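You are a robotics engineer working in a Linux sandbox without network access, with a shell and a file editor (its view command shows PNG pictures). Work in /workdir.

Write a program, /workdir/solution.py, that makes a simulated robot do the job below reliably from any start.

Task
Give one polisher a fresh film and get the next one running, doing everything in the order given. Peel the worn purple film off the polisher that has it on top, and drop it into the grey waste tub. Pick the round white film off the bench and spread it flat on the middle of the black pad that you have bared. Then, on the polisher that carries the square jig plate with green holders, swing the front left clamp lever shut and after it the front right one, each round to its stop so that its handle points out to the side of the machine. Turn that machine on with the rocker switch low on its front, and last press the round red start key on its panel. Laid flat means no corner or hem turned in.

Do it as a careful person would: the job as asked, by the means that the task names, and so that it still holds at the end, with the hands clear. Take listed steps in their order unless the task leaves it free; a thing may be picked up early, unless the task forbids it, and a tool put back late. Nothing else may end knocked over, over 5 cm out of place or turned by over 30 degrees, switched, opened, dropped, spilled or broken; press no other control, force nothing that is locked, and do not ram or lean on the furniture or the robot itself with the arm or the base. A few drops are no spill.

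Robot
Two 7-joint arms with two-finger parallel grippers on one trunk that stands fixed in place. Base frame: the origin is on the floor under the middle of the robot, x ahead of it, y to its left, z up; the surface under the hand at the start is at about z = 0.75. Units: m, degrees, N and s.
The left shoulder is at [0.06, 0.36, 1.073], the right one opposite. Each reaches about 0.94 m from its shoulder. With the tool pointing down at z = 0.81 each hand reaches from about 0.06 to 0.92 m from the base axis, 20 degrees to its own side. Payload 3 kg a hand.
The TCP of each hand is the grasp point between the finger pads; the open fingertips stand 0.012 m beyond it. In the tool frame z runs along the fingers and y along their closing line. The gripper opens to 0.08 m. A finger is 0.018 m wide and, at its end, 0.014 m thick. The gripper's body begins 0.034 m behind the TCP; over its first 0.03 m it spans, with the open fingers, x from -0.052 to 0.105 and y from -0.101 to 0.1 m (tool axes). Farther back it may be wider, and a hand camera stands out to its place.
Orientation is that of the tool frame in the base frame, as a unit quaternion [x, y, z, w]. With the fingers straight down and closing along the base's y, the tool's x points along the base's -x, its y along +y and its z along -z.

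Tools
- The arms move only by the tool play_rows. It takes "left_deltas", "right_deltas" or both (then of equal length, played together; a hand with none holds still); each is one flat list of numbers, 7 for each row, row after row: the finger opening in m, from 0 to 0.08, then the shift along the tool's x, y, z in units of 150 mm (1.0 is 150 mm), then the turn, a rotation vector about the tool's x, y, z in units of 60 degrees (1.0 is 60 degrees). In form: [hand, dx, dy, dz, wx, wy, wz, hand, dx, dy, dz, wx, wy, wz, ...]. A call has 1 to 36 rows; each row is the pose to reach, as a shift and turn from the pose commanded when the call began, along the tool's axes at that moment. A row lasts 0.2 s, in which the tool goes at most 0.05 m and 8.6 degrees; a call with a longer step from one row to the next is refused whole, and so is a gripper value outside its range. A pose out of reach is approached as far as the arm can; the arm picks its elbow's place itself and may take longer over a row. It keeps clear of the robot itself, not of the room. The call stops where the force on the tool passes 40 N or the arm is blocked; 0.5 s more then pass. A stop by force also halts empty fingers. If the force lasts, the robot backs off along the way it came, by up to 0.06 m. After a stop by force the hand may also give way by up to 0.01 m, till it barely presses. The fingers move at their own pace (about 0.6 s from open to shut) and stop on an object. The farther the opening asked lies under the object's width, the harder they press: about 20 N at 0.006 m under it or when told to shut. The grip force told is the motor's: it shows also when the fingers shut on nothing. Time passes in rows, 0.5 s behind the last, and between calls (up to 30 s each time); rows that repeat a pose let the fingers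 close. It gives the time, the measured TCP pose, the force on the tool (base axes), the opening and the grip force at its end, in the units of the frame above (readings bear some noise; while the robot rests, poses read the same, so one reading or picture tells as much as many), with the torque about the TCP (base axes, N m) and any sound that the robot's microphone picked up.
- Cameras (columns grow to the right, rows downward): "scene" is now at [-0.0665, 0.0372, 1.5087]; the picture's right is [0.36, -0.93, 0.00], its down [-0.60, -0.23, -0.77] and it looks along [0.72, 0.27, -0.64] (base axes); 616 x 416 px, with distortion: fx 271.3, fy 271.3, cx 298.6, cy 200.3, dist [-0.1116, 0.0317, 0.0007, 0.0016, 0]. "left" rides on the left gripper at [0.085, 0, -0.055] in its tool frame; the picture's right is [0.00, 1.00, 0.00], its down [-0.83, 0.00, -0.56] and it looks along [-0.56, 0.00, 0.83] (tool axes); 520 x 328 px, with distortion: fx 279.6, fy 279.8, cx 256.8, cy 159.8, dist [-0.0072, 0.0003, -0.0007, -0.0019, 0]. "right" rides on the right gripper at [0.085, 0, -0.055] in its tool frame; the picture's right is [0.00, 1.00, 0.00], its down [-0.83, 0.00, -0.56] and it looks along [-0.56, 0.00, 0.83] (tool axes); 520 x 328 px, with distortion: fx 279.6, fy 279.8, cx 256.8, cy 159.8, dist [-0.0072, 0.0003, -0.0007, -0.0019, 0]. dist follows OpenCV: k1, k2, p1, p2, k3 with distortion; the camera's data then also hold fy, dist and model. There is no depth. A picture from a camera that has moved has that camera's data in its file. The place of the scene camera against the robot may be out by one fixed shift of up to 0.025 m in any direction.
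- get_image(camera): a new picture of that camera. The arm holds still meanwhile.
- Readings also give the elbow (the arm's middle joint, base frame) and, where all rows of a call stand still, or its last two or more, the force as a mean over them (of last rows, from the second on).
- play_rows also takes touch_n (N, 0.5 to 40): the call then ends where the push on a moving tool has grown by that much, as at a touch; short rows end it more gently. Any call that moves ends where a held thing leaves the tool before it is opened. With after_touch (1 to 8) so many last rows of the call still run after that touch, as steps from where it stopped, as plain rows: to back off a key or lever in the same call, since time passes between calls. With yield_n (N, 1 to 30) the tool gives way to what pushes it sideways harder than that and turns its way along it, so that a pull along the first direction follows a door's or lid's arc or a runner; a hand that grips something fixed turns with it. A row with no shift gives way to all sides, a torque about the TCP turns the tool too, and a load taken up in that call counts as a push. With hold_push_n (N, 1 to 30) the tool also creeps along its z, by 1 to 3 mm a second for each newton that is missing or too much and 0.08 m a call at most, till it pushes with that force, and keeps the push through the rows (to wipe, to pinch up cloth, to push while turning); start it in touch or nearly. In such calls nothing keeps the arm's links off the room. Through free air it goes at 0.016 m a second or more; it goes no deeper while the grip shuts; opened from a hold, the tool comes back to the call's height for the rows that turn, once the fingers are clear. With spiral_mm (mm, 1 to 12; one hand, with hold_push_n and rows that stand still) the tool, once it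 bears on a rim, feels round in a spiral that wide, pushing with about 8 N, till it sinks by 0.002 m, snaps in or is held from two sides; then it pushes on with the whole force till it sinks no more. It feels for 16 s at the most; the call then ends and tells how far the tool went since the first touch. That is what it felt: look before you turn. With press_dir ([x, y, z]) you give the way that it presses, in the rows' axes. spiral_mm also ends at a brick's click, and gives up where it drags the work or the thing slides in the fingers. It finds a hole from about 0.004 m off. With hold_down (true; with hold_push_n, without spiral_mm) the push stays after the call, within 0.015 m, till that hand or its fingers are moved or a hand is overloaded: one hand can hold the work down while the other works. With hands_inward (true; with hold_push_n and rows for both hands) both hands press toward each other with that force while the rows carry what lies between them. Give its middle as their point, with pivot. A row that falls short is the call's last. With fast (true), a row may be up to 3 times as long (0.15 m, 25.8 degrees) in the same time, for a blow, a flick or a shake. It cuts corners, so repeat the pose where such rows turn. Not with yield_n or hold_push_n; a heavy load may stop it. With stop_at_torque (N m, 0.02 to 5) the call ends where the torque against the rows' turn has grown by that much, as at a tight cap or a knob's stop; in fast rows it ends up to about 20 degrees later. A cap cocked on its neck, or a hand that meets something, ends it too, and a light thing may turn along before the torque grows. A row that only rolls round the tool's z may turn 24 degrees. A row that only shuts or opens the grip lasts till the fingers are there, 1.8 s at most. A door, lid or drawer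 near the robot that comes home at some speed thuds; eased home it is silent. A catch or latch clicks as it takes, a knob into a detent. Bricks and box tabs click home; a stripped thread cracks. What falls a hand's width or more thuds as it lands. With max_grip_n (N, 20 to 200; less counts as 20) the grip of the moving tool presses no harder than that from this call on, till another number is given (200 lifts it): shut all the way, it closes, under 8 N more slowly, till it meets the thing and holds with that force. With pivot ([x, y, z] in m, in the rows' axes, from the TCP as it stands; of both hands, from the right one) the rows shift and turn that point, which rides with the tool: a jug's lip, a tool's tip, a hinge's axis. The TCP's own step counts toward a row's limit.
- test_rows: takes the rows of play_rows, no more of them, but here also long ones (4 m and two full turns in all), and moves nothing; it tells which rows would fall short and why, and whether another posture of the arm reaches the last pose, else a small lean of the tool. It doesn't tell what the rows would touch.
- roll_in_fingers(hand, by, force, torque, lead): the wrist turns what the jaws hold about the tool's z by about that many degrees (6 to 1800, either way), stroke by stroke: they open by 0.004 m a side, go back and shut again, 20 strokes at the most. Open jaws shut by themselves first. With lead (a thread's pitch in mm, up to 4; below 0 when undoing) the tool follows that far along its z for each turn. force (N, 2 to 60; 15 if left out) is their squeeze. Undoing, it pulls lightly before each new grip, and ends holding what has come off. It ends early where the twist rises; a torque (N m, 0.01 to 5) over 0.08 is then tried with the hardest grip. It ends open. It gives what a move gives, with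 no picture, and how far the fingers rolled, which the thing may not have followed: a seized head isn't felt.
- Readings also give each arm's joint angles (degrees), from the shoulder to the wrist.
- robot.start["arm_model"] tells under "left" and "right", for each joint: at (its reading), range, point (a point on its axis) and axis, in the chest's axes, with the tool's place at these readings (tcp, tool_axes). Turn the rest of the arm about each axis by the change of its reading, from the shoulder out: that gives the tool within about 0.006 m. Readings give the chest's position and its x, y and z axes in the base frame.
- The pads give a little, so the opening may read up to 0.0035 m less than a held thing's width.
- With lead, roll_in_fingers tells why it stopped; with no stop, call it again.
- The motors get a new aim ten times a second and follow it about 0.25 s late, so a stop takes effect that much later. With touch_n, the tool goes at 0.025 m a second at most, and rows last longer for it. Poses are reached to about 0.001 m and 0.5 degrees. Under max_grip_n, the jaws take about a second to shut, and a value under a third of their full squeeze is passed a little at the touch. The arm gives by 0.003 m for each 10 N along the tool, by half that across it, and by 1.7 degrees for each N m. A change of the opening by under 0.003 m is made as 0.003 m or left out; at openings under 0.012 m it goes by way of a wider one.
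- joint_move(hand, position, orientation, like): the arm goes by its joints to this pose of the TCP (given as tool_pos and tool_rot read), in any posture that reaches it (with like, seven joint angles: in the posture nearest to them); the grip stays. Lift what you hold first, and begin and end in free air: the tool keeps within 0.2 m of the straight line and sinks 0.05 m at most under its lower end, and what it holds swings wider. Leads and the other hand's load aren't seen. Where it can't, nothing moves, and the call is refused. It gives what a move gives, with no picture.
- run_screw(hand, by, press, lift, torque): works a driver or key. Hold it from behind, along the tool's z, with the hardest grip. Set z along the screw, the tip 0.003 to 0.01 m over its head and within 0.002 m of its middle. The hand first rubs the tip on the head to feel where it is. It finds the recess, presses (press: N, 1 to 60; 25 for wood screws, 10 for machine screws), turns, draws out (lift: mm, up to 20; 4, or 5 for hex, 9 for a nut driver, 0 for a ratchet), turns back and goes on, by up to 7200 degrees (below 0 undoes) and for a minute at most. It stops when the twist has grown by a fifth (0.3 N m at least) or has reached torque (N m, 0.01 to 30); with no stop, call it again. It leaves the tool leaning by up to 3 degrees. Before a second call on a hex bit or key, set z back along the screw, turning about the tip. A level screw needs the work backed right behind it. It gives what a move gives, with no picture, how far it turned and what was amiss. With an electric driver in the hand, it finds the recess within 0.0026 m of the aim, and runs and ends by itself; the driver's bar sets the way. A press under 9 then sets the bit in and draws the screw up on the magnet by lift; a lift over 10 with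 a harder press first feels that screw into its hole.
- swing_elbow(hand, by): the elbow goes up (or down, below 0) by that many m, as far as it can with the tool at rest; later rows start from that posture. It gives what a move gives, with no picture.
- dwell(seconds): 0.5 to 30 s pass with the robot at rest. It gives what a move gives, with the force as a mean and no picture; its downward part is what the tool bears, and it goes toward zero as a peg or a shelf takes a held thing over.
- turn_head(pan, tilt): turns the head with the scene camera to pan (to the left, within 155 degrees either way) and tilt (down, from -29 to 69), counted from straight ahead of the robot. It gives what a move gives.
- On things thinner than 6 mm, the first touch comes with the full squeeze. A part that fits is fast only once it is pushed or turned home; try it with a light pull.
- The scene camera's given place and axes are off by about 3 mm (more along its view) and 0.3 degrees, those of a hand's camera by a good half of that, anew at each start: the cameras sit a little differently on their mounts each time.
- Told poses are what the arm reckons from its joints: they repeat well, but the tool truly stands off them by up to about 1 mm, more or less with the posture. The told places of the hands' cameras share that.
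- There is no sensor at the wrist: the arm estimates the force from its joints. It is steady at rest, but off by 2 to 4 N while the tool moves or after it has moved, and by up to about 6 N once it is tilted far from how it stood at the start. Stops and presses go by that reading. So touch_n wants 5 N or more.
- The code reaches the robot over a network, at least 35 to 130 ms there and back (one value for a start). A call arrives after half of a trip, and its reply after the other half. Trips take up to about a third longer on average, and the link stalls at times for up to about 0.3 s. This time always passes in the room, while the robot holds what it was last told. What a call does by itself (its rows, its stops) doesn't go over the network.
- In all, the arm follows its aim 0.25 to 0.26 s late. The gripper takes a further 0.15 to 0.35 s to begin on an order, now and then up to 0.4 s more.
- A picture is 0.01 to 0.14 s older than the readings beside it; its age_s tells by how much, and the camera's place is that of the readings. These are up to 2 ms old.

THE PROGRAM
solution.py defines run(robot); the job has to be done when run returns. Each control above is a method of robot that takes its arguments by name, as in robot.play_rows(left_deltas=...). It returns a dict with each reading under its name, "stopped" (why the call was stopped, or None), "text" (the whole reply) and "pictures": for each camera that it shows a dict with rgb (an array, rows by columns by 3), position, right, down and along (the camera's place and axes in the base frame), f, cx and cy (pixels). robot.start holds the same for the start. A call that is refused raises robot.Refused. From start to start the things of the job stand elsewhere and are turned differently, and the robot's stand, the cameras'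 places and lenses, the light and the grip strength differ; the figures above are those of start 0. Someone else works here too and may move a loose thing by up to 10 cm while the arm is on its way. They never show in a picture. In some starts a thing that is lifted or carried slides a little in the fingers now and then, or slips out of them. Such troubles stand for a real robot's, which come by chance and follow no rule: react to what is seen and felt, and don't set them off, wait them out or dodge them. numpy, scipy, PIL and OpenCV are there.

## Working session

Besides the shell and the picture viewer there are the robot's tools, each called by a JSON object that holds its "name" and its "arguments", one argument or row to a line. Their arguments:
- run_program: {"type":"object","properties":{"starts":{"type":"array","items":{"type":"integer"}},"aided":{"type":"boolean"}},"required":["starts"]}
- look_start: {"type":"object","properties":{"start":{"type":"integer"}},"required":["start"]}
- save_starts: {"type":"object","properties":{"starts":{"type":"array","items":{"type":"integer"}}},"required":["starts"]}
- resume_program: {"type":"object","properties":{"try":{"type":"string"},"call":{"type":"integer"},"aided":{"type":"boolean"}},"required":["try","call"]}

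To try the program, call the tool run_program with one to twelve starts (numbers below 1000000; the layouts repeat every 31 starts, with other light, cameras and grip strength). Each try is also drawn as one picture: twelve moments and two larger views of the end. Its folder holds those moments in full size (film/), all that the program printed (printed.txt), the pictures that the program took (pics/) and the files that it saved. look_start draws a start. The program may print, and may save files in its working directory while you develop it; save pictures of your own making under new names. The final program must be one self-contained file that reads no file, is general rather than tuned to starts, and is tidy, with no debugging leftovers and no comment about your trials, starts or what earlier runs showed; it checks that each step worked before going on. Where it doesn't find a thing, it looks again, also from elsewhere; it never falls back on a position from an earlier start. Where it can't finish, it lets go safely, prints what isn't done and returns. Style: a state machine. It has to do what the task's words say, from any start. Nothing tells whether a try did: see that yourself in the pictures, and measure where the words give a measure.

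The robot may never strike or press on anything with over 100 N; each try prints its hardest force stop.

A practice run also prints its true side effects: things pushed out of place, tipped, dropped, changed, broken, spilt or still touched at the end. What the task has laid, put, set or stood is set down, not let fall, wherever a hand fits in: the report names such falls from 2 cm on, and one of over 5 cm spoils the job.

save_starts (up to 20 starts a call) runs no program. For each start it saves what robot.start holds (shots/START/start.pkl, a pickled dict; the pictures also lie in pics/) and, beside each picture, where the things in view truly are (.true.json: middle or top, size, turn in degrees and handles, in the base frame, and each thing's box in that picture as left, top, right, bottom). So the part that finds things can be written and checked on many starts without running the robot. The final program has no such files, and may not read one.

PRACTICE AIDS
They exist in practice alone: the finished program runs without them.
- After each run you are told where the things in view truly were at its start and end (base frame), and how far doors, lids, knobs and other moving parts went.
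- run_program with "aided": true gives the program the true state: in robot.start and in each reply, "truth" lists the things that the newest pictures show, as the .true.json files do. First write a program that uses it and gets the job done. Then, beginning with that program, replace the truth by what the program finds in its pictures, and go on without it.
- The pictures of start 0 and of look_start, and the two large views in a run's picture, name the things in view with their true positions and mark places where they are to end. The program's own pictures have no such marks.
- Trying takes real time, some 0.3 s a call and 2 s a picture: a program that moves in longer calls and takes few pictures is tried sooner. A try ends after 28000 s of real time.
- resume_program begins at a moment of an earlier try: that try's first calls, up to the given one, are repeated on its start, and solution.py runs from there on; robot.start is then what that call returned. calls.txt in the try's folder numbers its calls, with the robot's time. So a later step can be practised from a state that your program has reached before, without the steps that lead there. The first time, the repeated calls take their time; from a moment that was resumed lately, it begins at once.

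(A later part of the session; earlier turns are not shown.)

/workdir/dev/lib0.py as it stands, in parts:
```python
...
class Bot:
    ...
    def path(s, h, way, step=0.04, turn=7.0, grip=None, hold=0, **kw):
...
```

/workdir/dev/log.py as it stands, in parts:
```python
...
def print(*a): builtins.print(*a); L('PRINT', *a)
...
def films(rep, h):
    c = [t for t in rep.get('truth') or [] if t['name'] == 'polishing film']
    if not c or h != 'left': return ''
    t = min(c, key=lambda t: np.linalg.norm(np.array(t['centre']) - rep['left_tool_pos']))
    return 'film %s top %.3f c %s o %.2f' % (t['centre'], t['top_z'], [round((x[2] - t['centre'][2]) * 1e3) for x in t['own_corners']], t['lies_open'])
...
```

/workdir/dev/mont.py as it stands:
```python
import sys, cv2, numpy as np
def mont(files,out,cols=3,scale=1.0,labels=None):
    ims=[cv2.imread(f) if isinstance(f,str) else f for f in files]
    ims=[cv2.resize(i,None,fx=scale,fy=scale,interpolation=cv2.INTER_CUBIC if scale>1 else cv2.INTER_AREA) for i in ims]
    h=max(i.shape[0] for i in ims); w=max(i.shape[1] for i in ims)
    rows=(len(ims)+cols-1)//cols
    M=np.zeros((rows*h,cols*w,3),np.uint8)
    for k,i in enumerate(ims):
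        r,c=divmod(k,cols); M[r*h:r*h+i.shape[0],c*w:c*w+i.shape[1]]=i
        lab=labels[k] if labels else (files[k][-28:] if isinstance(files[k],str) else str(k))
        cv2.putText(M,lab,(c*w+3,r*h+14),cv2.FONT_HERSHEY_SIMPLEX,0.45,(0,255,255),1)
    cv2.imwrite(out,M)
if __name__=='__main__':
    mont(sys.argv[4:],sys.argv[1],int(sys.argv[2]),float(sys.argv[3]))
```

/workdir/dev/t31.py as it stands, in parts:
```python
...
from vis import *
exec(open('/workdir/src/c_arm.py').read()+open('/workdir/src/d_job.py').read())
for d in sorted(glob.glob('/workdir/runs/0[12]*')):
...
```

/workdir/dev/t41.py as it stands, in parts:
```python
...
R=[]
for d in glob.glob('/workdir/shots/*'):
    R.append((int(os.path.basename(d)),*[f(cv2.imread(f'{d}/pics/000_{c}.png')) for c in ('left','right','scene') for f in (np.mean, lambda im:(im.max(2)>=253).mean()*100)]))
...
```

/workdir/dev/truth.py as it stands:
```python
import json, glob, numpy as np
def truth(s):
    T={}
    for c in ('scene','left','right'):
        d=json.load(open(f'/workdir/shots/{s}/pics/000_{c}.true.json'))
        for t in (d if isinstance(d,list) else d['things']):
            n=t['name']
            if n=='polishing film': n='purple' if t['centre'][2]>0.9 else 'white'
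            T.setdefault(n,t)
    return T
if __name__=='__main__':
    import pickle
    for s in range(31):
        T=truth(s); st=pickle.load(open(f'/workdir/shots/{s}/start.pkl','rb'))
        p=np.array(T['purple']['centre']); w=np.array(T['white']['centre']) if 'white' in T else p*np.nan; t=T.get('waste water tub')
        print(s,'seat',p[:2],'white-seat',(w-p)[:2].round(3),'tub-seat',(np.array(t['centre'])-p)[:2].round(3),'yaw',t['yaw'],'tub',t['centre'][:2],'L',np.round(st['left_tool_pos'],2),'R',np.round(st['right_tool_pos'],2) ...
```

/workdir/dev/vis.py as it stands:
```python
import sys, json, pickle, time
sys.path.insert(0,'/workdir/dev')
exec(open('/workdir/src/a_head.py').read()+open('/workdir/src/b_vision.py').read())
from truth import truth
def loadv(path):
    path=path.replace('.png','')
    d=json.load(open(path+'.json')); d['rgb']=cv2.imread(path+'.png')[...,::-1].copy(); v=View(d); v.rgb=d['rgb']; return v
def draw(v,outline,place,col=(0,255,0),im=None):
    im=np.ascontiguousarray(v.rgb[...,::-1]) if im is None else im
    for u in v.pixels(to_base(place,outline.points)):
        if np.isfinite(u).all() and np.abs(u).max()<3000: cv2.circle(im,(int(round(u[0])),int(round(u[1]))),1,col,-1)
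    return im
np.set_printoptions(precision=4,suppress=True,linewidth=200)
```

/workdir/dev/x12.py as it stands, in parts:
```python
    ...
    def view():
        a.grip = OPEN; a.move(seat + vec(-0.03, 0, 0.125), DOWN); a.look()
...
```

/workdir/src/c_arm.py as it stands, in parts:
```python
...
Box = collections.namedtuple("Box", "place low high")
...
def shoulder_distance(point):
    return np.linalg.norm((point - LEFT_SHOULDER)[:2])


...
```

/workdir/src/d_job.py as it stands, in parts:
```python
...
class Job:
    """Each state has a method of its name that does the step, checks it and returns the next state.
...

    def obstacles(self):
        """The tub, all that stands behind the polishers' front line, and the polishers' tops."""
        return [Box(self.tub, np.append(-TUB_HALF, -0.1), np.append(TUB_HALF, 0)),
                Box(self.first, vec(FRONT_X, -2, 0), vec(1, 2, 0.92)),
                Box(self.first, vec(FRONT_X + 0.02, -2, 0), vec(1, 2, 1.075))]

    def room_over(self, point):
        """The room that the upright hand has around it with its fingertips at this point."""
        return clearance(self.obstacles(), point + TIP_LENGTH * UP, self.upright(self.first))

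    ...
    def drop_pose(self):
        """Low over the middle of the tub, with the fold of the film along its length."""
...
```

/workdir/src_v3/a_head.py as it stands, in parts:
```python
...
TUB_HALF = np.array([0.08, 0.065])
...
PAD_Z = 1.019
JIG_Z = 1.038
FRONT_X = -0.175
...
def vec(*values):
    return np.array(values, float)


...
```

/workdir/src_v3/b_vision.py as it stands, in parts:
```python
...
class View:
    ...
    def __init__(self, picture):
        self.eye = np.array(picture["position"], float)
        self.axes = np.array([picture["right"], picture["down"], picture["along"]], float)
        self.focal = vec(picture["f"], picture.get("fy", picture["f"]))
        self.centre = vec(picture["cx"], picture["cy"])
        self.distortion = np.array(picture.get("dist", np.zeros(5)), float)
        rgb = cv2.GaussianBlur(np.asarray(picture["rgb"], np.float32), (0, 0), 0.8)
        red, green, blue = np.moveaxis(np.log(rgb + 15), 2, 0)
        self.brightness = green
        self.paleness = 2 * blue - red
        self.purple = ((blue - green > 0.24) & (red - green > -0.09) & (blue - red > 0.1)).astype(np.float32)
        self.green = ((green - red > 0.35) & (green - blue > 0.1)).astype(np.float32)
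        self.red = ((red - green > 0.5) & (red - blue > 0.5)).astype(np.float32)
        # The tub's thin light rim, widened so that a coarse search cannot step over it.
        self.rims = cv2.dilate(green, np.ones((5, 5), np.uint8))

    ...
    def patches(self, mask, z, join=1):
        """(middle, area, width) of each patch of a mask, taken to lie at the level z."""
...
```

{"name": "run_program", "arguments": {
  "starts": [219,221,95,107,108],
  "aided": true
}}

```text
start 219: the program crashed; ended at 22 s after 17 calls; force stops 0; side effects: none; picture: runs/039_start219/film.png
truly, at the start (base frame, m): polishing film middle [0.612, 0.419, 1.019], its own corners [[0.567, 0.464, 1.019], [0.567, 0.374, 1.019], [0.657, 0.374, 1.019], [0.657, 0.464, 1.019]], 100% lying open; waste water tub middle [0.309, 0.083, 0.8], turned 88.0 degrees; polishing film middle [0.34, 0.4, 0.75], its own corners [[0.295, 0.445, 0.75], [0.295, 0.355, 0.75], [0.385, 0.355, 0.75], [0.385, 0.445, 0.75]], 100% lying open; first polisher pad seat top [0.612, 0.419, 1.019], turned -90.0 degrees; front left clamp lever middle [0.508, 0.014, 1.043], turned to 115.0 degrees (shut 0.0, open 115.0); front right clamp lever middle [0.502, -0.162, 1.043], turned to 115.0 degrees (shut 0.0, open 115.0); mains switch middle [0.439, -0.152, 0.785], turned to -12.0 degrees (shut -12.0, open 12.0); start key middle [0.459, -0.125, 0.87], slid to -0.0 (shut 0.0, open 0.001); front right clamp lever middle [0.497, 0.324, 1.043], turned to 112.0 degrees (shut 0.0, open 115.0); green-holder polishing jig middle [0.611, -0.072, 1.029], turned -91.0 degrees; back right clamp lever middle [0.701, -0.181, 1.043], turned to 0.0 degrees (shut 0.0, open 115.0); front left clamp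 lever middle [0.501, 0.501, 1.043], turned to 115.0 degrees (shut 0.0, open 115.0); rubber polishing pad middle [0.612, 0.419, 1.016], turned -90.0 degrees; back right clamp lever middle [0.713, 0.326, 1.043], turned to 115.0 degrees (shut 0.0, open 115.0); platen middle [0.612, 0.419, 1.008], turned to -0.0 degrees (shut 0.0, open 360.0); back left clamp lever middle [0.708, 0.034, 1.043], turned to 0.0 degrees (shut 0.0, open 115.0)
truly, at the end (base frame, m): polishing film middle [0.612, 0.419, 1.019], its own corners [[0.567, 0.464, 1.019], [0.567, 0.374, 1.019], [0.657, 0.374, 1.019], [0.657, 0.464, 1.019]], 100% lying open; waste water tub middle [0.309, 0.083, 0.8], turned 88.0 degrees; polishing film middle [0.34, 0.4, 0.75], its own corners [[0.295, 0.445, 0.75], [0.295, 0.355, 0.75], [0.385, 0.355, 0.75], [0.385, 0.445, 0.75]], 100% lying open; first polisher pad seat top [0.612, 0.419, 1.019], turned -90.0 degrees; front left clamp lever middle [0.508, 0.014, 1.043], turned to 115.0 degrees (shut 0.0, open 115.0); front right clamp lever middle [0.502, -0.162, 1.043], turned to 115.0 degrees (shut 0.0, open 115.0); mains switch middle [0.439, -0.152, 0.785], turned to -12.0 degrees (shut -12.0, open 12.0); start key middle [0.459, -0.125, 0.87], slid to -0.0 (shut 0.0, open 0.001); rubber polishing pad middle [0.612, 0.419, 1.016], turned -90.0 degrees; platen middle [0.612, 0.419, 1.008], turned to -0.0 degrees (shut 0.0, open 360.0); front left clamp lever middle [0.501, 0.501, 1.043], turned to 115.0 degrees (shut 0.0, open 115.0); front right clamp lever middle [0.497, 0.324, 1.043], turned to 112.0 degrees (shut 0.0, open 115.0); back left clamp lever middle [0.71, 0.503, 1.043], turned to 115.0 degrees (shut 0.0, open 115.0); back right clamp lever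 middle [0.713, 0.326, 1.043], turned to 115.0 degrees (shut 0.0, open 115.0); first fibre polisher middle [0.58, 0.416, 0.912], turned -90.0 degrees; down key middle [0.454, 0.429, 0.87], slid to -0.0 (shut 0.0, open 0.001)
truly, parts that move: front left clamp lever turns from 0 (shut) to 115 (open) degrees: 115 at the start, 115 to 115 on the way, 115 at the end; front right clamp lever turns from 0 (shut) to 115 (open) degrees: 115 at the start, 115 to 115 on the way, 115 at the end; mains switch turns from -12 (shut) to 12 (open) degrees: -12 at the start, -12 to -12 on the way, -12 at the end; start key slides from 0 (shut) to 1 (open) mm: -0 at the start, -0 to -0 on the way, -0 at the end; front right clamp lever turns from 0 (shut) to 115 (open) degrees: 112 at the start, 112 to 112 on the way, 112 at the end; back right clamp lever turns from 0 (shut) to 115 (open) degrees: 0 at the start, 0 to 0 on the way, 0 at the end; front left clamp lever turns from 0 (shut) to 115 (open) degrees: 115 at the start, 115 to 115 on the way, 115 at the end; back right clamp lever turns from 0 (shut) to 115 (open) degrees: 115 at the start, 115 to 115 on the way, 115 at the end
Traceback (most recent call last):
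  File "solution.py", line 879, in run
    trials(robot, {
    ~~~~~~^^^^^^^^^
  File "solution.py", line 844, in trials
    spy, job, a = setup(robot)
                  ~~~~~^^^^^^^
  File "solution.py", line 835, in setup
    spy = Spy(robot); spy.verbose = False; job = Job(spy); job.survey(); job.view_tub(); job.find_fresh(); a = job.left
                                                                                         ~~~~~~~~~~~~~~^^
  File "solution.py", line 826, in g
    L('STATE', name, 't=%.0f' % self.robot.last['clock']); r = f(self)
                                                               ~^^^^^^
  File "solution.py", line 706, in find_fresh
    if self.see_film(self.view_pad(), self.seat, (0.056, 0.056)) is not None:
       ~~~~~~~~~~~~~^^^^^^^^^^^^^^^^^^^^^^^^^^^^^^^^^^^^^^^^^^^^
  File "solution.py", line 495, in see_film
    near = np.append(middle, 0) + grid(span(half[0], 0.008), span(half[1], 0.008), [0], [0])
           ~~~~~~~~~~~~~~~~~~~~~^~~~~~~~~~~~~~~~~~~~~~~~~~~~~~~~~~~~~~~~~~~~~~~~~~~~~~~~~~~~
ValueError: operands could not be broadcast together with shapes (2,) (225,4)

start 221: the program ran to its end; ended at 43 s after 31 calls; force stops 0; side effects: none; picture: runs/039_start221/film.png
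truly, at the start (base frame, m): polishing film middle [0.712, 0.419, 1.019], its own corners [[0.667, 0.464, 1.019], [0.667, 0.374, 1.019], [0.757, 0.374, 1.019], [0.757, 0.464, 1.019]], 100% lying open; waste water tub middle [0.403, 0.146, 0.8], turned -88.0 degrees; polishing film middle [0.44, 0.4, 0.75], its own corners [[0.395, 0.445, 0.75], [0.395, 0.355, 0.75], [0.485, 0.355, 0.75], [0.485, 0.445, 0.75]], 100% lying open; first polisher pad seat top [0.712, 0.419, 1.019], turned -90.0 degrees; front left clamp lever middle [0.608, 0.014, 1.043], turned to 115.0 degrees (shut 0.0, open 115.0); front right clamp lever middle [0.602, -0.162, 1.043], turned to 115.0 degrees (shut 0.0, open 115.0); mains switch middle [0.539, -0.152, 0.785], turned to -12.0 degrees (shut -12.0, open 12.0); start key middle [0.559, -0.125, 0.87], slid to -0.0 (shut 0.0, open 0.001); front right clamp lever middle [0.597, 0.324, 1.043], turned to 112.0 degrees (shut 0.0, open 115.0); front left clamp lever middle [0.601, 0.501, 1.043], turned to 115.0 degrees (shut 0.0, open 115.0); rubber polishing pad middle [0.712, 0.419, 1.016], turned -90.0 degrees; platen middle [0.712, 0.419, 1.008], turned to -0.0 degrees (shut 0.0, open 360.0); green-holder polishing jig middle [0.711, -0.072, 1.029], turned -91.0 degrees; bottle cap middle [0.563, 0.117, 0.902], turned -70.0 degrees; start key middle [0.554, 0.362, 0.87], slid to -0.0 (shut 0.0, open 0.001); back right clamp lever middle [0.813, 0.326, 1.043], turned to 115.0 degrees (shut 0.0, open 115.0)
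truly, at the end (base frame, m): polishing film middle [0.712, 0.419, 1.019], its own corners [[0.667, 0.464, 1.019], [0.667, 0.374, 1.019], [0.757, 0.374, 1.019], [0.757, 0.464, 1.019]], 100% lying open; polishing film middle [0.437, 0.397, 0.754], its own corners [[0.382, 0.428, 0.753], [0.406, 0.343, 0.75], [0.492, 0.367, 0.76], [0.469, 0.452, 0.752]], 100% lying open; first polisher pad seat top [0.712, 0.419, 1.019], turned -90.0 degrees; front left clamp lever middle [0.608, 0.014, 1.043], turned to 115.0 degrees (shut 0.0, open 115.0); front right clamp lever middle [0.602, -0.162, 1.043], turned to 115.0 degrees (shut 0.0, open 115.0); mains switch middle [0.539, -0.152, 0.785], turned to -12.0 degrees (shut -12.0, open 12.0); start key middle [0.559, -0.125, 0.87], slid to -0.0 (shut 0.0, open 0.001); masking tape roll middle [0.594, 0.223, 0.76], turned -60.0 degrees; first fibre polisher middle [0.68, 0.416, 0.912], turned -90.0 degrees; front right clamp lever middle [0.597, 0.324, 1.043], turned to 112.0 degrees (shut 0.0, open 115.0); front left clamp lever middle [0.601, 0.501, 1.043], turned to 115.0 degrees (shut 0.0, open 115.0); platen middle [0.712, 0.419, 1.008], turned to -0.0 degrees (shut 0.0, open 360.0); rubber polishing pad middle [0.712, 0.419, 1.016], turned -90.0 degrees; fibre connector middle [0.431, 0.8, 0.866], turned -177.0 degrees; clear plastic tub middle [0.745, 0.145, 0.787], turned -93.0 degrees; fibre connector middle [0.704, 0.706, 0.839], turned -119.0 degrees
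truly, parts that move: front left clamp lever turns from 0 (shut) to 115 (open) degrees: 115 at the start, 115 to 115 on the way, 115 at the end; front right clamp lever turns from 0 (shut) to 115 (open) degrees: 115 at the start, 115 to 115 on the way, 115 at the end; mains switch turns from -12 (shut) to 12 (open) degrees: -12 at the start, -12 to -12 on the way, -12 at the end; start key slides from 0 (shut) to 1 (open) mm: -0 at the start, -0 to -0 on the way, -0 at the end; front right clamp lever turns from 0 (shut) to 115 (open) degrees: 112 at the start, 112 to 112 on the way, 112 at the end; front left clamp lever turns from 0 (shut) to 115 (open) degrees: 115 at the start, 115 to 115 on the way, 115 at the end; platen turns from 0 (shut) to 360 (open) degrees: -0 at the start, -0 to -0 on the way, -0 at the end; back right clamp lever turns from 0 (shut) to 115 (open) degrees: 115 at the start, 115 to 115 on the way, 115 at the end

start 95: the program ran to its end; ended at 44 s after 31 calls; force stops 0; side effects: none; picture: runs/039_start95/film.png
truly, at the start (base frame, m): polishing film middle [0.612, 0.419, 1.019], its own corners [[0.567, 0.464, 1.019], [0.567, 0.374, 1.019], [0.657, 0.374, 1.019], [0.657, 0.464, 1.019]], 100% lying open; waste water tub middle [0.309, 0.083, 0.8], turned 88.0 degrees; polishing film middle [0.34, 0.4, 0.75], its own corners [[0.295, 0.445, 0.75], [0.295, 0.355, 0.75], [0.385, 0.355, 0.75], [0.385, 0.445, 0.75]], 100% lying open; first polisher pad seat top [0.612, 0.419, 1.019], turned -90.0 degrees; front left clamp lever middle [0.508, 0.014, 1.043], turned to 115.0 degrees (shut 0.0, open 115.0); front right clamp lever middle [0.502, -0.162, 1.043], turned to 115.0 degrees (shut 0.0, open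 115.0); mains switch middle [0.439, -0.152, 0.785], turned to -12.0 degrees (shut -12.0, open 12.0); start key middle [0.459, -0.125, 0.87], slid to -0.0 (shut 0.0, open 0.001); back right clamp lever middle [0.701, -0.181, 1.043], turned to 0.0 degrees (shut 0.0, open 115.0); front right clamp lever middle [0.497, 0.324, 1.043], turned to 112.0 degrees (shut 0.0, open 115.0); green-holder polishing jig middle [0.611, -0.073, 1.029], turned -91.0 degrees; back left clamp lever middle [0.708, 0.034, 1.043], turned to 0.0 degrees (shut 0.0, open 115.0); back right clamp lever middle [0.713, 0.325, 1.043], turned to 115.0 degrees (shut 0.0, open 115.0); rubber polishing pad middle [0.612, 0.419, 1.016], turned -90.0 degrees; platen middle [0.612, 0.419, 1.008], turned to -0.0 degrees (shut 0.0, open 360.0); front left clamp lever middle [0.501, 0.501, 1.043], turned to 115.0 degrees (shut 0.0, open 115.0)
truly, at the end (base frame, m): polishing film middle [0.612, 0.419, 1.019], its own corners [[0.567, 0.464, 1.019], [0.567, 0.374, 1.019], [0.657, 0.374, 1.019], [0.657, 0.464, 1.019]], 100% lying open; polishing film middle [0.336, 0.407, 0.753], its own corners [[0.297, 0.457, 0.75], [0.286, 0.368, 0.75], [0.375, 0.357, 0.751], [0.385, 0.445, 0.75]], 100% lying open; first polisher pad seat top [0.612, 0.419, 1.019], turned -90.0 degrees; front left clamp lever middle [0.508, 0.014, 1.043], turned to 115.0 degrees (shut 0.0, open 115.0); front right clamp lever middle [0.502, -0.162, 1.043], turned to 115.0 degrees (shut 0.0, open 115.0); mains switch middle [0.439, -0.152, 0.785], turned to -12.0 degrees (shut -12.0, open 12.0); start key middle [0.459, -0.125, 0.87], slid to -0.0 (shut 0.0, open 0.001); mains switch middle [0.434, 0.334, 0.785], turned to 12.0 degrees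 (shut -12.0, open 12.0); masking tape roll middle [0.494, 0.223, 0.76], turned -60.0 degrees; first fibre polisher middle [0.58, 0.416, 0.912], turned -90.0 degrees; front right clamp lever middle [0.497, 0.324, 1.043], turned to 112.0 degrees (shut 0.0, open 115.0); water bottle middle [0.463, 0.117, 0.828], turned -70.0 degrees; front left clamp lever middle [0.501, 0.501, 1.043], turned to 115.0 degrees (shut 0.0, open 115.0); bottle cap middle [0.463, 0.117, 0.902], turned -70.0 degrees; platen middle [0.612, 0.419, 1.008], turned to -0.0 degrees (shut 0.0, open 360.0); rubber polishing pad middle [0.612, 0.419, 1.016], turned -90.0 degrees
truly, parts that move: front left clamp lever turns from 0 (shut) to 115 (open) degrees: 115 at the start, 115 to 115 on the way, 115 at the end; front right clamp lever turns from 0 (shut) to 115 (open) degrees: 115 at the start, 115 to 115 on the way, 115 at the end; mains switch turns from -12 (shut) to 12 (open) degrees: -12 at the start, -12 to -12 on the way, -12 at the end; start key slides from 0 (shut) to 1 (open) mm: -0 at the start, -0 to -0 on the way, -0 at the end; back right clamp lever turns from 0 (shut) to 115 (open) degrees: 0 at the start, 0 to 0 on the way, 0 at the end; front right clamp lever turns from 0 (shut) to 115 (open) degrees: 112 at the start, 112 to 112 on the way, 112 at the end; back left clamp lever turns from 0 (shut) to 115 (open) degrees: 0 at the start, 0 to 0 on the way, 0 at the end; back right clamp lever turns from 0 (shut) to 115 (open) degrees: 115 at the start, 115 to 115 on the way, 115 at the end

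start 107: the program ran to its end; ended at 68 s after 48 calls; force stops 0; side effects: none; picture: runs/039_start107/film.png
truly, at the start (base frame, m): polishing film middle [0.712, 0.469, 1.019], its own corners [[0.667, 0.514, 1.019], [0.667, 0.424, 1.019], [0.757, 0.424, 1.019], [0.757, 0.514, 1.019]], 100% lying open; waste water tub middle [0.411, 0.208, 0.8], turned -3.0 degrees; polishing film middle [0.44, 0.45, 0.75], its own corners [[0.395, 0.495, 0.75], [0.395, 0.405, 0.75], [0.485, 0.405, 0.75], [0.485, 0.495, 0.75]], 100% lying open; first polisher pad seat top [0.712, 0.469, 1.019], turned -90.0 degrees; front left clamp lever middle [0.608, 0.064, 1.043], turned to 115.0 degrees (shut 0.0, open 115.0); front right clamp lever middle [0.602, -0.112, 1.043], turned to 115.0 degrees (shut 0.0, open 115.0); mains switch middle [0.539, -0.102, 0.785], turned to -12.0 degrees (shut -12.0, open 12.0); start key middle [0.559, -0.075, 0.87], slid to -0.0 (shut 0.0, open 0.001); front right clamp lever middle [0.597, 0.374, 1.043], turned to 112.0 degrees (shut 0.0, open 115.0); front left clamp lever middle [0.601, 0.551, 1.043], turned to 115.0 degrees (shut 0.0, open 115.0); green-holder polishing jig middle [0.711, -0.023, 1.029], turned -91.0 degrees; rubber polishing pad middle [0.712, 0.469, 1.016], turned -90.0 degrees; platen middle [0.712, 0.469, 1.008], turned to -0.0 degrees (shut 0.0, open 360.0); bottle cap middle [0.563, 0.167, 0.902], turned -70.0 degrees; start key middle [0.554, 0.411, 0.87], slid to -0.0 (shut 0.0, open 0.001); back right clamp lever middle [0.801, -0.131, 1.043], turned to 0.0 degrees (shut 0.0, open 115.0)
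truly, at the end (base frame, m): polishing film middle [0.712, 0.469, 1.019], its own corners [[0.667, 0.514, 1.019], [0.667, 0.424, 1.019], [0.757, 0.424, 1.019], [0.757, 0.514, 1.019]], 100% lying open; waste water tub middle [0.411, 0.208, 0.8], turned -3.0 degrees; polishing film middle [0.443, 0.466, 0.751], its own corners [[0.387, 0.495, 0.751], [0.413, 0.41, 0.753], [0.499, 0.437, 0.75], [0.472, 0.522, 0.75]], 100% lying open; first polisher pad seat top [0.712, 0.469, 1.019], turned -90.0 degrees; front left clamp lever middle [0.608, 0.064, 1.043], turned to 115.0 degrees (shut 0.0, open 115.0); front right clamp lever middle [0.602, -0.112, 1.043], turned to 115.0 degrees (shut 0.0, open 115.0); mains switch middle [0.539, -0.102, 0.785], turned to -12.0 degrees (shut -12.0, open 12.0); start key middle [0.559, -0.075, 0.87], slid to -0.0 (shut 0.0, open 0.001); mains switch middle [0.534, 0.384, 0.785], turned to 12.0 degrees (shut -12.0, open 12.0); masking tape roll middle [0.594, 0.273, 0.76], turned -60.0 degrees; first fibre polisher middle [0.68, 0.466, 0.912], turned -90.0 degrees; front right clamp lever middle [0.597, 0.374, 1.043], turned to 112.0 degrees (shut 0.0, open 115.0); front left clamp lever middle [0.601, 0.551, 1.043], turned to 115.0 degrees (shut 0.0, open 115.0); platen middle [0.712, 0.469, 1.008], turned to -0.0 degrees (shut 0.0, open 360.0); rubber polishing pad middle [0.712, 0.469, 1.016], turned -90.0 degrees; rubber polishing pad middle [0.748, 0.224, 0.815], turned -93.0 degrees
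truly, parts that move: front left clamp lever turns from 0 (shut) to 115 (open) degrees: 115 at the start, 115 to 115 on the way, 115 at the end; front right clamp lever turns from 0 (shut) to 115 (open) degrees: 115 at the start, 115 to 115 on the way, 115 at the end; mains switch turns from -12 (shut) to 12 (open) degrees: -12 at the start, -12 to -12 on the way, -12 at the end; start key slides from 0 (shut) to 1 (open) mm: -0 at the start, -0 to -0 on the way, -0 at the end; front right clamp lever turns from 0 (shut) to 115 (open) degrees: 112 at the start, 112 to 112 on the way, 112 at the end; front left clamp lever turns from 0 (shut) to 115 (open) degrees: 115 at the start, 115 to 115 on the way, 115 at the end; platen turns from 0 (shut) to 360 (open) degrees: -0 at the start, -0 to -0 on the way, -0 at the end; back right clamp lever turns from 0 (shut) to 115 (open) degrees: 0 at the start, 0 to 0 on the way, 0 at the end

start 108: the program ran to its end; ended at 177 s after 132 calls; force stops 0; side effects: none; picture: runs/039_start108/film.png
truly, at the start (base frame, m): polishing film middle [0.762, 0.469, 1.019], its own corners [[0.717, 0.514, 1.019], [0.717, 0.424, 1.019], [0.807, 0.424, 1.019], [0.807, 0.514, 1.019]], 100% lying open; waste water tub middle [0.481, 0.157, 0.8], turned -91.0 degrees; polishing film middle [0.49, 0.45, 0.75], its own corners [[0.445, 0.495, 0.75], [0.445, 0.405, 0.75], [0.535, 0.405, 0.75], [0.535, 0.495, 0.75]], 100% lying open; first polisher pad seat top [0.762, 0.469, 1.019], turned -90.0 degrees; front left clamp lever middle [0.658, 0.064, 1.043], turned to 115.0 degrees (shut 0.0, open 115.0); front right clamp lever middle [0.652, -0.112, 1.043], turned to 115.0 degrees (shut 0.0, open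 115.0); mains switch middle [0.589, -0.102, 0.785], turned to -12.0 degrees (shut -12.0, open 12.0); start key middle [0.609, -0.075, 0.87], slid to -0.0 (shut 0.0, open 0.001); front right clamp lever middle [0.647, 0.374, 1.043], turned to 112.0 degrees (shut 0.0, open 115.0); front left clamp lever middle [0.651, 0.551, 1.043], turned to 115.0 degrees (shut 0.0, open 115.0); rubber polishing pad middle [0.762, 0.469, 1.016], turned -90.0 degrees; platen middle [0.762, 0.469, 1.008], turned to -0.0 degrees (shut 0.0, open 360.0); green-holder polishing jig middle [0.761, -0.023, 1.029], turned -91.0 degrees; platen middle [0.768, -0.02, 1.008], turned to 0.0 degrees (shut 0.0, open 360.0); back right clamp lever middle [0.863, 0.375, 1.043], turned to 115.0 degrees (shut 0.0, open 115.0); start key middle [0.604, 0.411, 0.87], slid to -0.0 (shut 0.0, open 0.001)
truly, at the end (base frame, m): polishing film middle [0.762, 0.469, 1.019], its own corners [[0.717, 0.514, 1.019], [0.717, 0.424, 1.019], [0.807, 0.424, 1.019], [0.807, 0.514, 1.019]], 100% lying open; polishing film middle [0.499, 0.472, 0.752], its own corners [[0.45, 0.512, 0.75], [0.458, 0.423, 0.75], [0.547, 0.431, 0.753], [0.539, 0.521, 0.75]], 100% lying open; first polisher pad seat top [0.762, 0.469, 1.019], turned -90.0 degrees; front left clamp lever middle [0.658, 0.064, 1.043], turned to 115.0 degrees (shut 0.0, open 115.0); front right clamp lever middle [0.652, -0.112, 1.043], turned to 115.0 degrees (shut 0.0, open 115.0); mains switch middle [0.589, -0.102, 0.785], turned to -12.0 degrees (shut -12.0, open 12.0); start key middle [0.609, -0.075, 0.87], slid to -0.0 (shut 0.0, open 0.001); masking tape roll middle [0.644, 0.273, 0.76], turned -60.0 degrees; first fibre polisher middle [0.73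, 0.466, 0.912], turned -90.0 degrees; front right clamp lever middle [0.647, 0.374, 1.043], turned to 112.0 degrees (shut 0.0, open 115.0); front left clamp lever middle [0.651, 0.551, 1.043], turned to 115.0 degrees (shut 0.0, open 115.0); platen middle [0.762, 0.469, 1.008], turned to -0.0 degrees (shut 0.0, open 360.0); rubber polishing pad middle [0.762, 0.469, 1.016], turned -90.0 degrees; rubber polishing pad middle [0.798, 0.224, 0.815], turned -93.0 degrees; clear plastic tub middle [0.795, 0.195, 0.787], turned -93.0 degrees; fibre connector middle [0.481, 0.85, 0.866], turned -177.0 degrees
truly, parts that move: front left clamp lever turns from 0 (shut) to 115 (open) degrees: 115 at the start, 115 to 115 on the way, 115 at the end; front right clamp lever turns from 0 (shut) to 115 (open) degrees: 115 at the start, 115 to 115 on the way, 115 at the end; mains switch turns from -12 (shut) to 12 (open) degrees: -12 at the start, -12 to -12 on the way, -12 at the end; start key slides from 0 (shut) to 1 (open) mm: -0 at the start, -0 to -0 on the way, -0 at the end; front right clamp lever turns from 0 (shut) to 115 (open) degrees: 112 at the start, 112 to 112 on the way, 112 at the end; front left clamp lever turns from 0 (shut) to 115 (open) degrees: 115 at the start, 115 to 115 on the way, 115 at the end; platen turns from 0 (shut) to 360 (open) degrees: -0 at the start, -0 to -0 on the way, -0 at the end; platen turns from 0 (shut) to 360 (open) degrees: 0 at the start, 0 to 0 on the way, 0 at the end
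```

```bash
cd /workdir; grep -h '^X' runs/039_start*/log.txt | cut -c1-220; grep FIT runs/039_start219/log.txt; python3 dev/mont.py dev/m1.png 3 1.0 $(ls runs/039_start219/pics/*left.png | tail -6)
```

```text
X V2 HELD dent 0>5 off [1 0] | 9N y-0 t0 c0,0,0,0 o1.00 | 8N y-0 t16 c0,0,0,0 o1.00 | 2N y1 t25 c0,0,0,0 o0.89 | -3N y4 t57 c3,24,30,16 o0.71 | H t59 c0,4,30,15 o0.71 | E t5 c2,0,0,0 o1.00
X V3 HELD dent 5>8 off [0 0] | 9N y-0 t6 c1,1,0,0 o1.00 | 9N y-0 t16 c0,1,0,0 o0.98 | 5N y-1 t26 c0,1,0,0 o0.88 | 1N y5 t54 c11,10,21,14 o0.71 | H t53 c2,2,31,9 o0.84 | E t8 c1,3,0,0 o1.00
X V1 LOST dent 0>1 off [0 1] | 7N y-1 t0 c0,0,0,0 o1.00 | 7N y-2 t21 c9,0,14,0 o0.95 | 2N y4 t27 c1,0,6,0 o0.98 | -2N y9 t1 c0,1,0,0 o1.00 | H t1 c0,1,0,0 o1.00 | E t1 c0,1,0,0 o1.00
X V2 HELD dent 1>6 off [3 0] | 8N y0 t3 c0,1,0,0 o1.00 | 7N y0 t15 c0,0,0,0 o1.00 | 3N y0 t22 c0,0,0,1 o0.88 | -1N y-1 t59 c17,11,26,22 o0.56 | H t56 c14,6,26,15 o0.61 | E t6 c1,3,2,0 o1.00
X V3 HELD dent 6>5 off [ 0 -1] | 10N y1 t6 c1,3,2,0 o1.00 | 9N y-0 t16 c0,0,0,0 o1.00 | 4N y-0 t25 c0,0,0,0 o0.90 | 0N y4 t71 c1,1,33,31 o0.71 | H t64 c0,3,29,24 o0.75 | E t5 c3,1,0,0 o1.00
X V4 HELD dent 5>7 off [ 2 -1] | 4N y1 t6 c3,2,0,0 o1.00 | 4N y-0 t19 c0,0,0,0 o0.95 | 3N y3 t22 c0,0,0,0 o0.95 | -3N y4 t60 c3,9,26,21 o0.65 | H t59 c2,9,25,18 o0.66 | E t7 c2,0,1,0 o1.00
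X V1 HELD dent 7>7 off [1 0] | 8N y0 t7 c2,0,1,0 o1.00 | 8N y0 t22 c0,0,0,0 o0.96 | 4N y-1 t31 c1,0,0,0 o0.84 | -0N y5 t74 c2,2,47,26 o0.63 | H t71 c3,2,44,22 o0.65 | E t7 c2,0,2,0 o1.00
X V2 HELD dent 7>7 off [3 0] | 7N y0 t7 c2,0,1,0 o1.00 | 5N y-1 t18 c0,0,0,0 o1.00 | 2N y-1 t27 c0,0,0,0 o0.87 | -2N y4 t70 c1,1,42,23 o0.70 | H t63 c3,3,35,16 o0.72 | E t7 c2,0,2,0 o1.00
X V3 LOST dent 7>8 off [-1 -1] | 8N y2 t7 c2,0,1,0 o1.00 | 7N y1 t18 c0,1,0,0 o1.00 | 2N y-0 t26 c0,1,0,0 o0.87 | -2N y7 t61 c3,2,34,19 o0.75 | H t8 c0,0,3,0 o1.00 | E t8 c0,0,3,0 o1.00
X V1 HELD dent 0>10 off [3 0] | 8N y-0 t0 c0,0,0,0 o1.00 | 10N y2 t20 c6,0,12,0 o0.94 | 4N y1 t26 c10,1,15,0 o0.85 | -1N y1 t58 c30,16,20,12 o0.54 | H t55 c30,11,18,12 o0.58 | E t10 c3,0,10,2 o1.00
X V4 HELD dent 0>10 off [ 1 -1] | 5N y1 t0 c0,0,0,0 o1.00 | 6N y2 t19 c0,0,0,0 o0.97 | 5N y2 t24 c0,0,0,0 o0.86 | -2N y-2 t70 c33,32,10,10 o0.65 | H t68 c32,31,8,10 o0.65 | E t10 c0,0,1,0 o1.00
  FIT PANEL [ 0.6028  0.4204  0.     -0.154 ] match 0.99 
  FIT TUB [ 0.3069  0.0853  0.85   87.4417] match 0.95 err [-2.1  2.3] yaw -0.6
  FIT FILM [0.3389 0.4033 0.75   0.    ] match 0.46 err [-1.1  3.3]
  FIT FILM [0.3382 0.4026 0.75   0.    ] match 0.44 err [-1.8  2.6]
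  FIT FILM [0.3393 0.4042 0.75   0.    ] match 0.51 err [-0.7  4.2]
```

View /workdir/dev/m1.png

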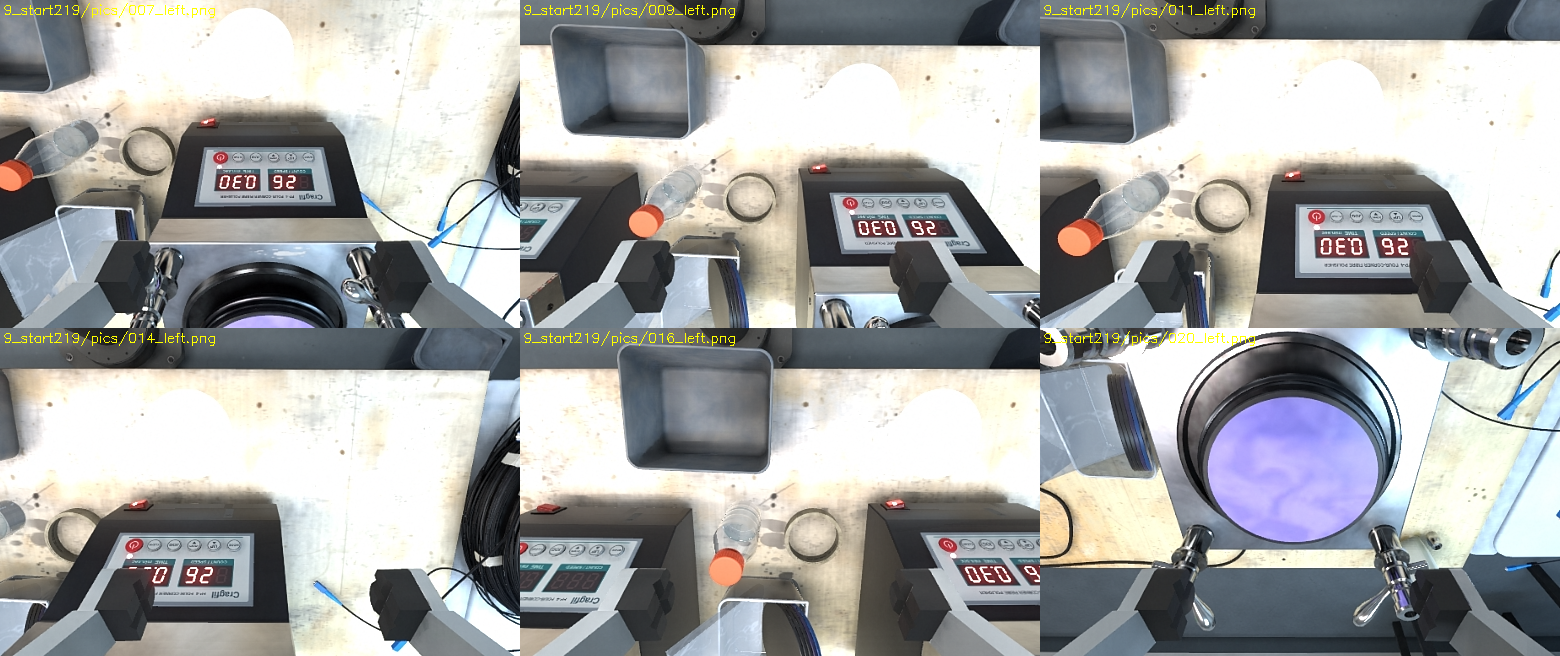

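```bash
cd /workdir; python3 - <<'E'
p='src/b_vision.py'; s=open(p).read()
s=s.replace("self.purple = ((blue - green > 0.24) & (red - green > -0.09) & (blue - red > 0.1)).astype(np.float32)",
"self.purple = ((blue + red - 2 * green > 0.17) & (red - green > -0.09) & (blue - red > 0.08)).astype(np.float32)")
open(p,'w').write(s)
E
cat > dev/t42.py <<'E'
from vis import *
import glob, os
bad=0; A=[]; J=[]
for d in sorted(glob.glob('/workdir/shots/*'), key=lambda p:int(os.path.basename(p))):
    s=int(os.path.basename(d)); T=truth(s); view=loadv(f'{d}/pics/000_scene'); c=np.array(T['purple']['centre'])
    P=view.patches(view.purple, PAD_Z); films=[(m,a) for m,a,_ in P if 0.006<a<0.03]
    jigs=[(m,a,w) for m,a,w in view.patches(view.green, JIG_Z, 9) if a>0.003 and w<0.16]
    other=max([a for m,a,_ in P if np.linalg.norm(m-c)>0.08]+[0])
    e=np.linalg.norm(films[0][0]-c) if films else 9; ej=np.linalg.norm((jigs[0][0]-c-vec(0,-0.4915,0))[:2]) if jigs else 9
    A.append((films[0][1] if films else 0,other,e)); J.append((jigs[0][1] if jigs else 0,ej))
    if e>0.05 or ej>0.05 or other>0.002: print(s,'film err %.3f other %.4f jig err %.3f'%(e,other,ej),[(m.round(2),round(a,4)) for m,a,_ in P[:2]])
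A=np.array(A); J=np.array(J); print(np.sort(A[:,0])[:6],np.sort(A[:,1])[-4:],np.sort(A[:,2])[-6:]); print(np.sort(J[:,0])[:8],np.sort(J[:,1])[-6:])
# false purple in hand views of the runs: largest patch in pixels that is not near either film's resting places
ims=[]
for f in sorted(glob.glob('/workdir/runs/039_start*/pics/*left.png')+glob.glob('/workdir/runs/035_start*/pics/*left.png')+glob.glob('/workdir/runs/03[03]_start*/pics/*left.png')):
    v=loadv(f); n,l,st,_=cv2.connectedComponentsWithStats(v.purple.astype(np.uint8)); a=np.sort(st[1:,4])[::-1]
    rest=a[1:].sum() if len(a) and a[0]>800 else a.sum(); ims.append((rest,f))
ims.sort(reverse=True); print([(int(a),f[14:]) for a,f in ims[:6]],len(ims),np.percentile([a for a,_ in ims],[50,90]))
from mont import mont
out=[]
for _,f in ims[:6]:
    v=loadv(f); im=np.ascontiguousarray(v.rgb[...,::-1]); im[v.purple>0]=(0,255,0); out.append(im)
mont(out,'/workdir/dev/m1.png',3,0.8)
E
cd dev; python3 t42.py
```

```text
208 film err 0.013 other 0.0023 jig err 0.008 [(array([0.57, 0.48, 1.02]), np.float64(0.0149)), (array([0.41, 0.96, 1.02]), np.float64(0.0023))]
250 film err 0.024 other 0.0000 jig err 9.000 [(array([0.63, 0.43, 1.02]), np.float64(0.0123))]
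[0.0094 0.0123 0.0124 0.0129 0.0131 0.0132] [0.0011 0.0012 0.0018 0.0023] [0.0416 0.0424 0.043  0.0437 0.0439 0.0451]
[0.     0.0043 0.0044 0.0049 0.0052 0.0056 0.0056 0.0057] [0.0246 0.0252 0.0275 0.0275 0.0284 9.    ]
[(1319, '030_start47/pics/026_left.png'), (1016, '035_start93/pics/005_left.png'), (1015, '033_start98/pics/092_left.png'), (921, '033_start104/pics/024_left.png'), (914, '030_start54/pics/003_left.png'), (910, '033_start95/pics/171_left.png')] 303 [220.  593.6]
```

View /workdir/dev/m1.png

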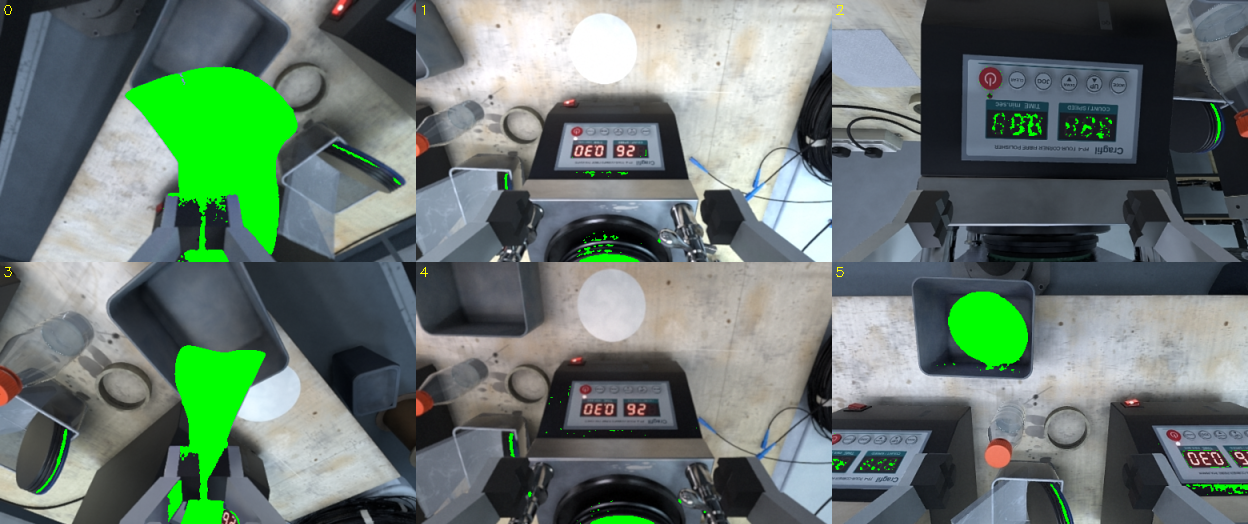

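```bash
cd /workdir; python3 - <<'E'
p='src/b_vision.py'; s=open(p).read()
old=s[s.index("        self.purple = "):s.index("        self.red = ")]
s=s.replace(old,'''        # Cameras tint their pictures between blue and orange, which leaves this measure as it is.
        magenta = red + blue - 2 * green
        self.purple = np.float32((magenta > 0.17) & (red > green - 0.09) & (blue > red + 0.08) & (rgb[..., 2] > 55))
        self.green = np.float32((magenta < -0.5) & (green > red + 0.3) & (green > blue))
''')
s=s.replace("self.red = ((red - green > 0.5) & (red - blue > 0.5)).astype(np.float32)","self.red = np.float32((red > green + 0.5) & (red > blue + 0.5))")
open(p,'w').write(s)
E
cd dev; python3 t42.py; cat > t43.py <<'E'
from vis import *
import glob, os
W=[]
for d in sorted(glob.glob('/workdir/shots/*'), key=lambda p:int(os.path.basename(p))):
    s=int(os.path.basename(d)); T=truth(s); view=loadv(f'{d}/pics/000_scene'); c=np.array(T['purple']['centre'])+vec(0,-0.4915,0)
    P=view.patches(view.green, JIG_Z, 9)
    j=[(a,w) for m,a,w in P if np.linalg.norm((m-c)[:2])<0.05]; o=[(round(a,4),round(w,2),m.round(2)) for m,a,w in P if np.linalg.norm((m-c)[:2])>=0.05 and w<0.25 and a>0.0015]
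    W.append(j[0] if j else (0,0))
    if o: print(s,o)
W=np.array(W); print(np.sort(W[:,0])[[0,1,2,50,-1]],np.sort(W[:,1])[[0,50,-3,-2,-1]])
E
python3 t43.py
```

```text
[0.0094 0.0123 0.0124 0.0129 0.0131 0.0132] [0.0011 0.0011 0.0011 0.0012] [0.0426 0.0431 0.0446 0.0447 0.045  0.046 ]
[0.0068 0.0072 0.0073 0.0073 0.0074 0.0074 0.0074 0.0074] [0.024  0.0252 0.0258 0.0268 0.0268 0.0281]
[(1651, '030_start59/pics/022_left.png'), (1334, '033_start113/pics/022_left.png'), (1222, '033_start105/pics/024_left.png'), (1202, '033_start105/pics/021_left.png'), (1055, '030_start47/pics/036_left.png'), (1030, '030_start47/pics/031_left.png')] 303 [ 75.  350.4]
5 [(np.float64(0.0039), np.float64(0.25), array([ 1.24, -0.01,  1.04]))]
20 [(np.float64(0.0034), np.float64(0.21), array([ 1.26, -0.08,  1.04]))]
241 [(np.float64(0.0025), np.float64(0.18), array([ 1.13, -0.02,  1.04]))]
[0.0068 0.0072 0.0073 0.008  0.0089] [0.1098 0.1169 0.1225 0.1232 0.1238]
```

```bash
cd /workdir; python3 - <<'E'
p='src/d_job.py'; s=open(p).read()
old=s[s.index("    def obstacles(self):"):s.index("    def room_over(self, point):")]
s=s.replace(old,'''    def obstacles(self):
        """The tub, all that stands behind the polishers' front line, and the polishers' tops."""
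        return [Box(self.tub, np.append(-TUB_HALF, -0.1), np.append(TUB_HALF, 0)),
                Box(self.first, vec(FRONT_X, -2, 0), vec(1, 2, 0.92)),
                Box(self.first, vec(FRONT_X + 0.02, -0.14, 0), vec(1, 2, 1.075)),
                Box(self.second, vec(FRONT_X + 0.02, -2, 0), vec(1, 0.16, 1.075))]

''')
open(p,'w').write(s)
E
cat > dev/t44.py <<'E'
import sys; sys.path.insert(0,'/workdir/dev')
from truth import truth
exec(''.join(open('/workdir/src/'+f).read() for f in ('a_head.py','b_vision.py','c_arm.py','d_job.py')))
rng=np.random.default_rng(0)
for s in range(31):
    T=truth(s); seat=np.array(T['purple']['centre']); t=T['waste water tub']; out=[]
    for k in range(4):
        j=Job.__new__(Job); j.first=vec(seat[0]-0.009+rng.normal()*0.001,seat[1]+0.001,0,rng.normal()*0.5); j.second=vec(seat[0]+rng.normal()*0.015,seat[1]-0.4915+rng.normal()*0.015,0,0)
        j.tub=vec(t['centre'][0]+rng.normal()*0.002,t['centre'][1],0.85,t['yaw']%180)
        try:
            p,R=j.drop_pose(); y=np.degrees(np.arctan2(-R[0,1],R[1,1])); out.append('%.2f/%d'%(p[2],y))
        except Trouble: out.append('NONE')
    if any(not o.startswith('0.86') for o in out): print(s,'seat',seat[:2],'tub',t['centre'][:2],t['yaw'],'dist %.3f'%shoulder_distance(j.tub[:3]),out)
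E
python3 dev/t44.py
```

```text
0 seat [0.762 0.419] tub [0.478, 0.047] 105.0 dist 0.524 ['0.90/-40', '0.90/-44', 'NONE', '0.90/-40']
3 seat [0.712 0.369] tub [0.427, 0.15] -90.0 dist 0.426 ['0.90/-55', '0.90/55', '0.90/55', '0.90/-55']
8 seat [0.612 0.419] tub [0.325, 0.145] 77.0 dist 0.341 ['0.94/44', '0.94/65', '0.94/44', '0.94/44']
10 seat [0.762 0.469] tub [0.475, 0.176] -78.0 dist 0.460 ['0.90/-45', '0.90/-44', '0.86/-43', '0.90/-45']
15 seat [0.762 0.469] tub [0.481, 0.157] -91.0 dist 0.469 ['0.90/55', '0.90/54', '0.90/54', '0.90/54']
16 seat [0.712 0.419] tub [0.421, 0.194] 93.0 dist 0.394 ['0.90/-55', '0.90/-54', '0.90/-55', '0.90/-54']
22 seat [0.562 0.469] tub [0.265, 0.184] -104.0 dist 0.271 ['0.94/45', '0.94/44', '0.94/44', '0.94/44']
23 seat [0.762 0.469] tub [0.461, 0.249] 89.0 dist 0.417 ['0.90/54', '0.86/54', '0.90/54', '0.86/54']
24 seat [0.612 0.419] tub [0.325, 0.164] -92.0 dist 0.330 ['0.94/55', '0.94/54', '0.94/55', '0.94/54']
25 seat [0.712 0.419] tub [0.431, 0.134] -96.0 dist 0.434 ['0.90/50', '0.90/49', '0.90/50', '0.90/50']
```

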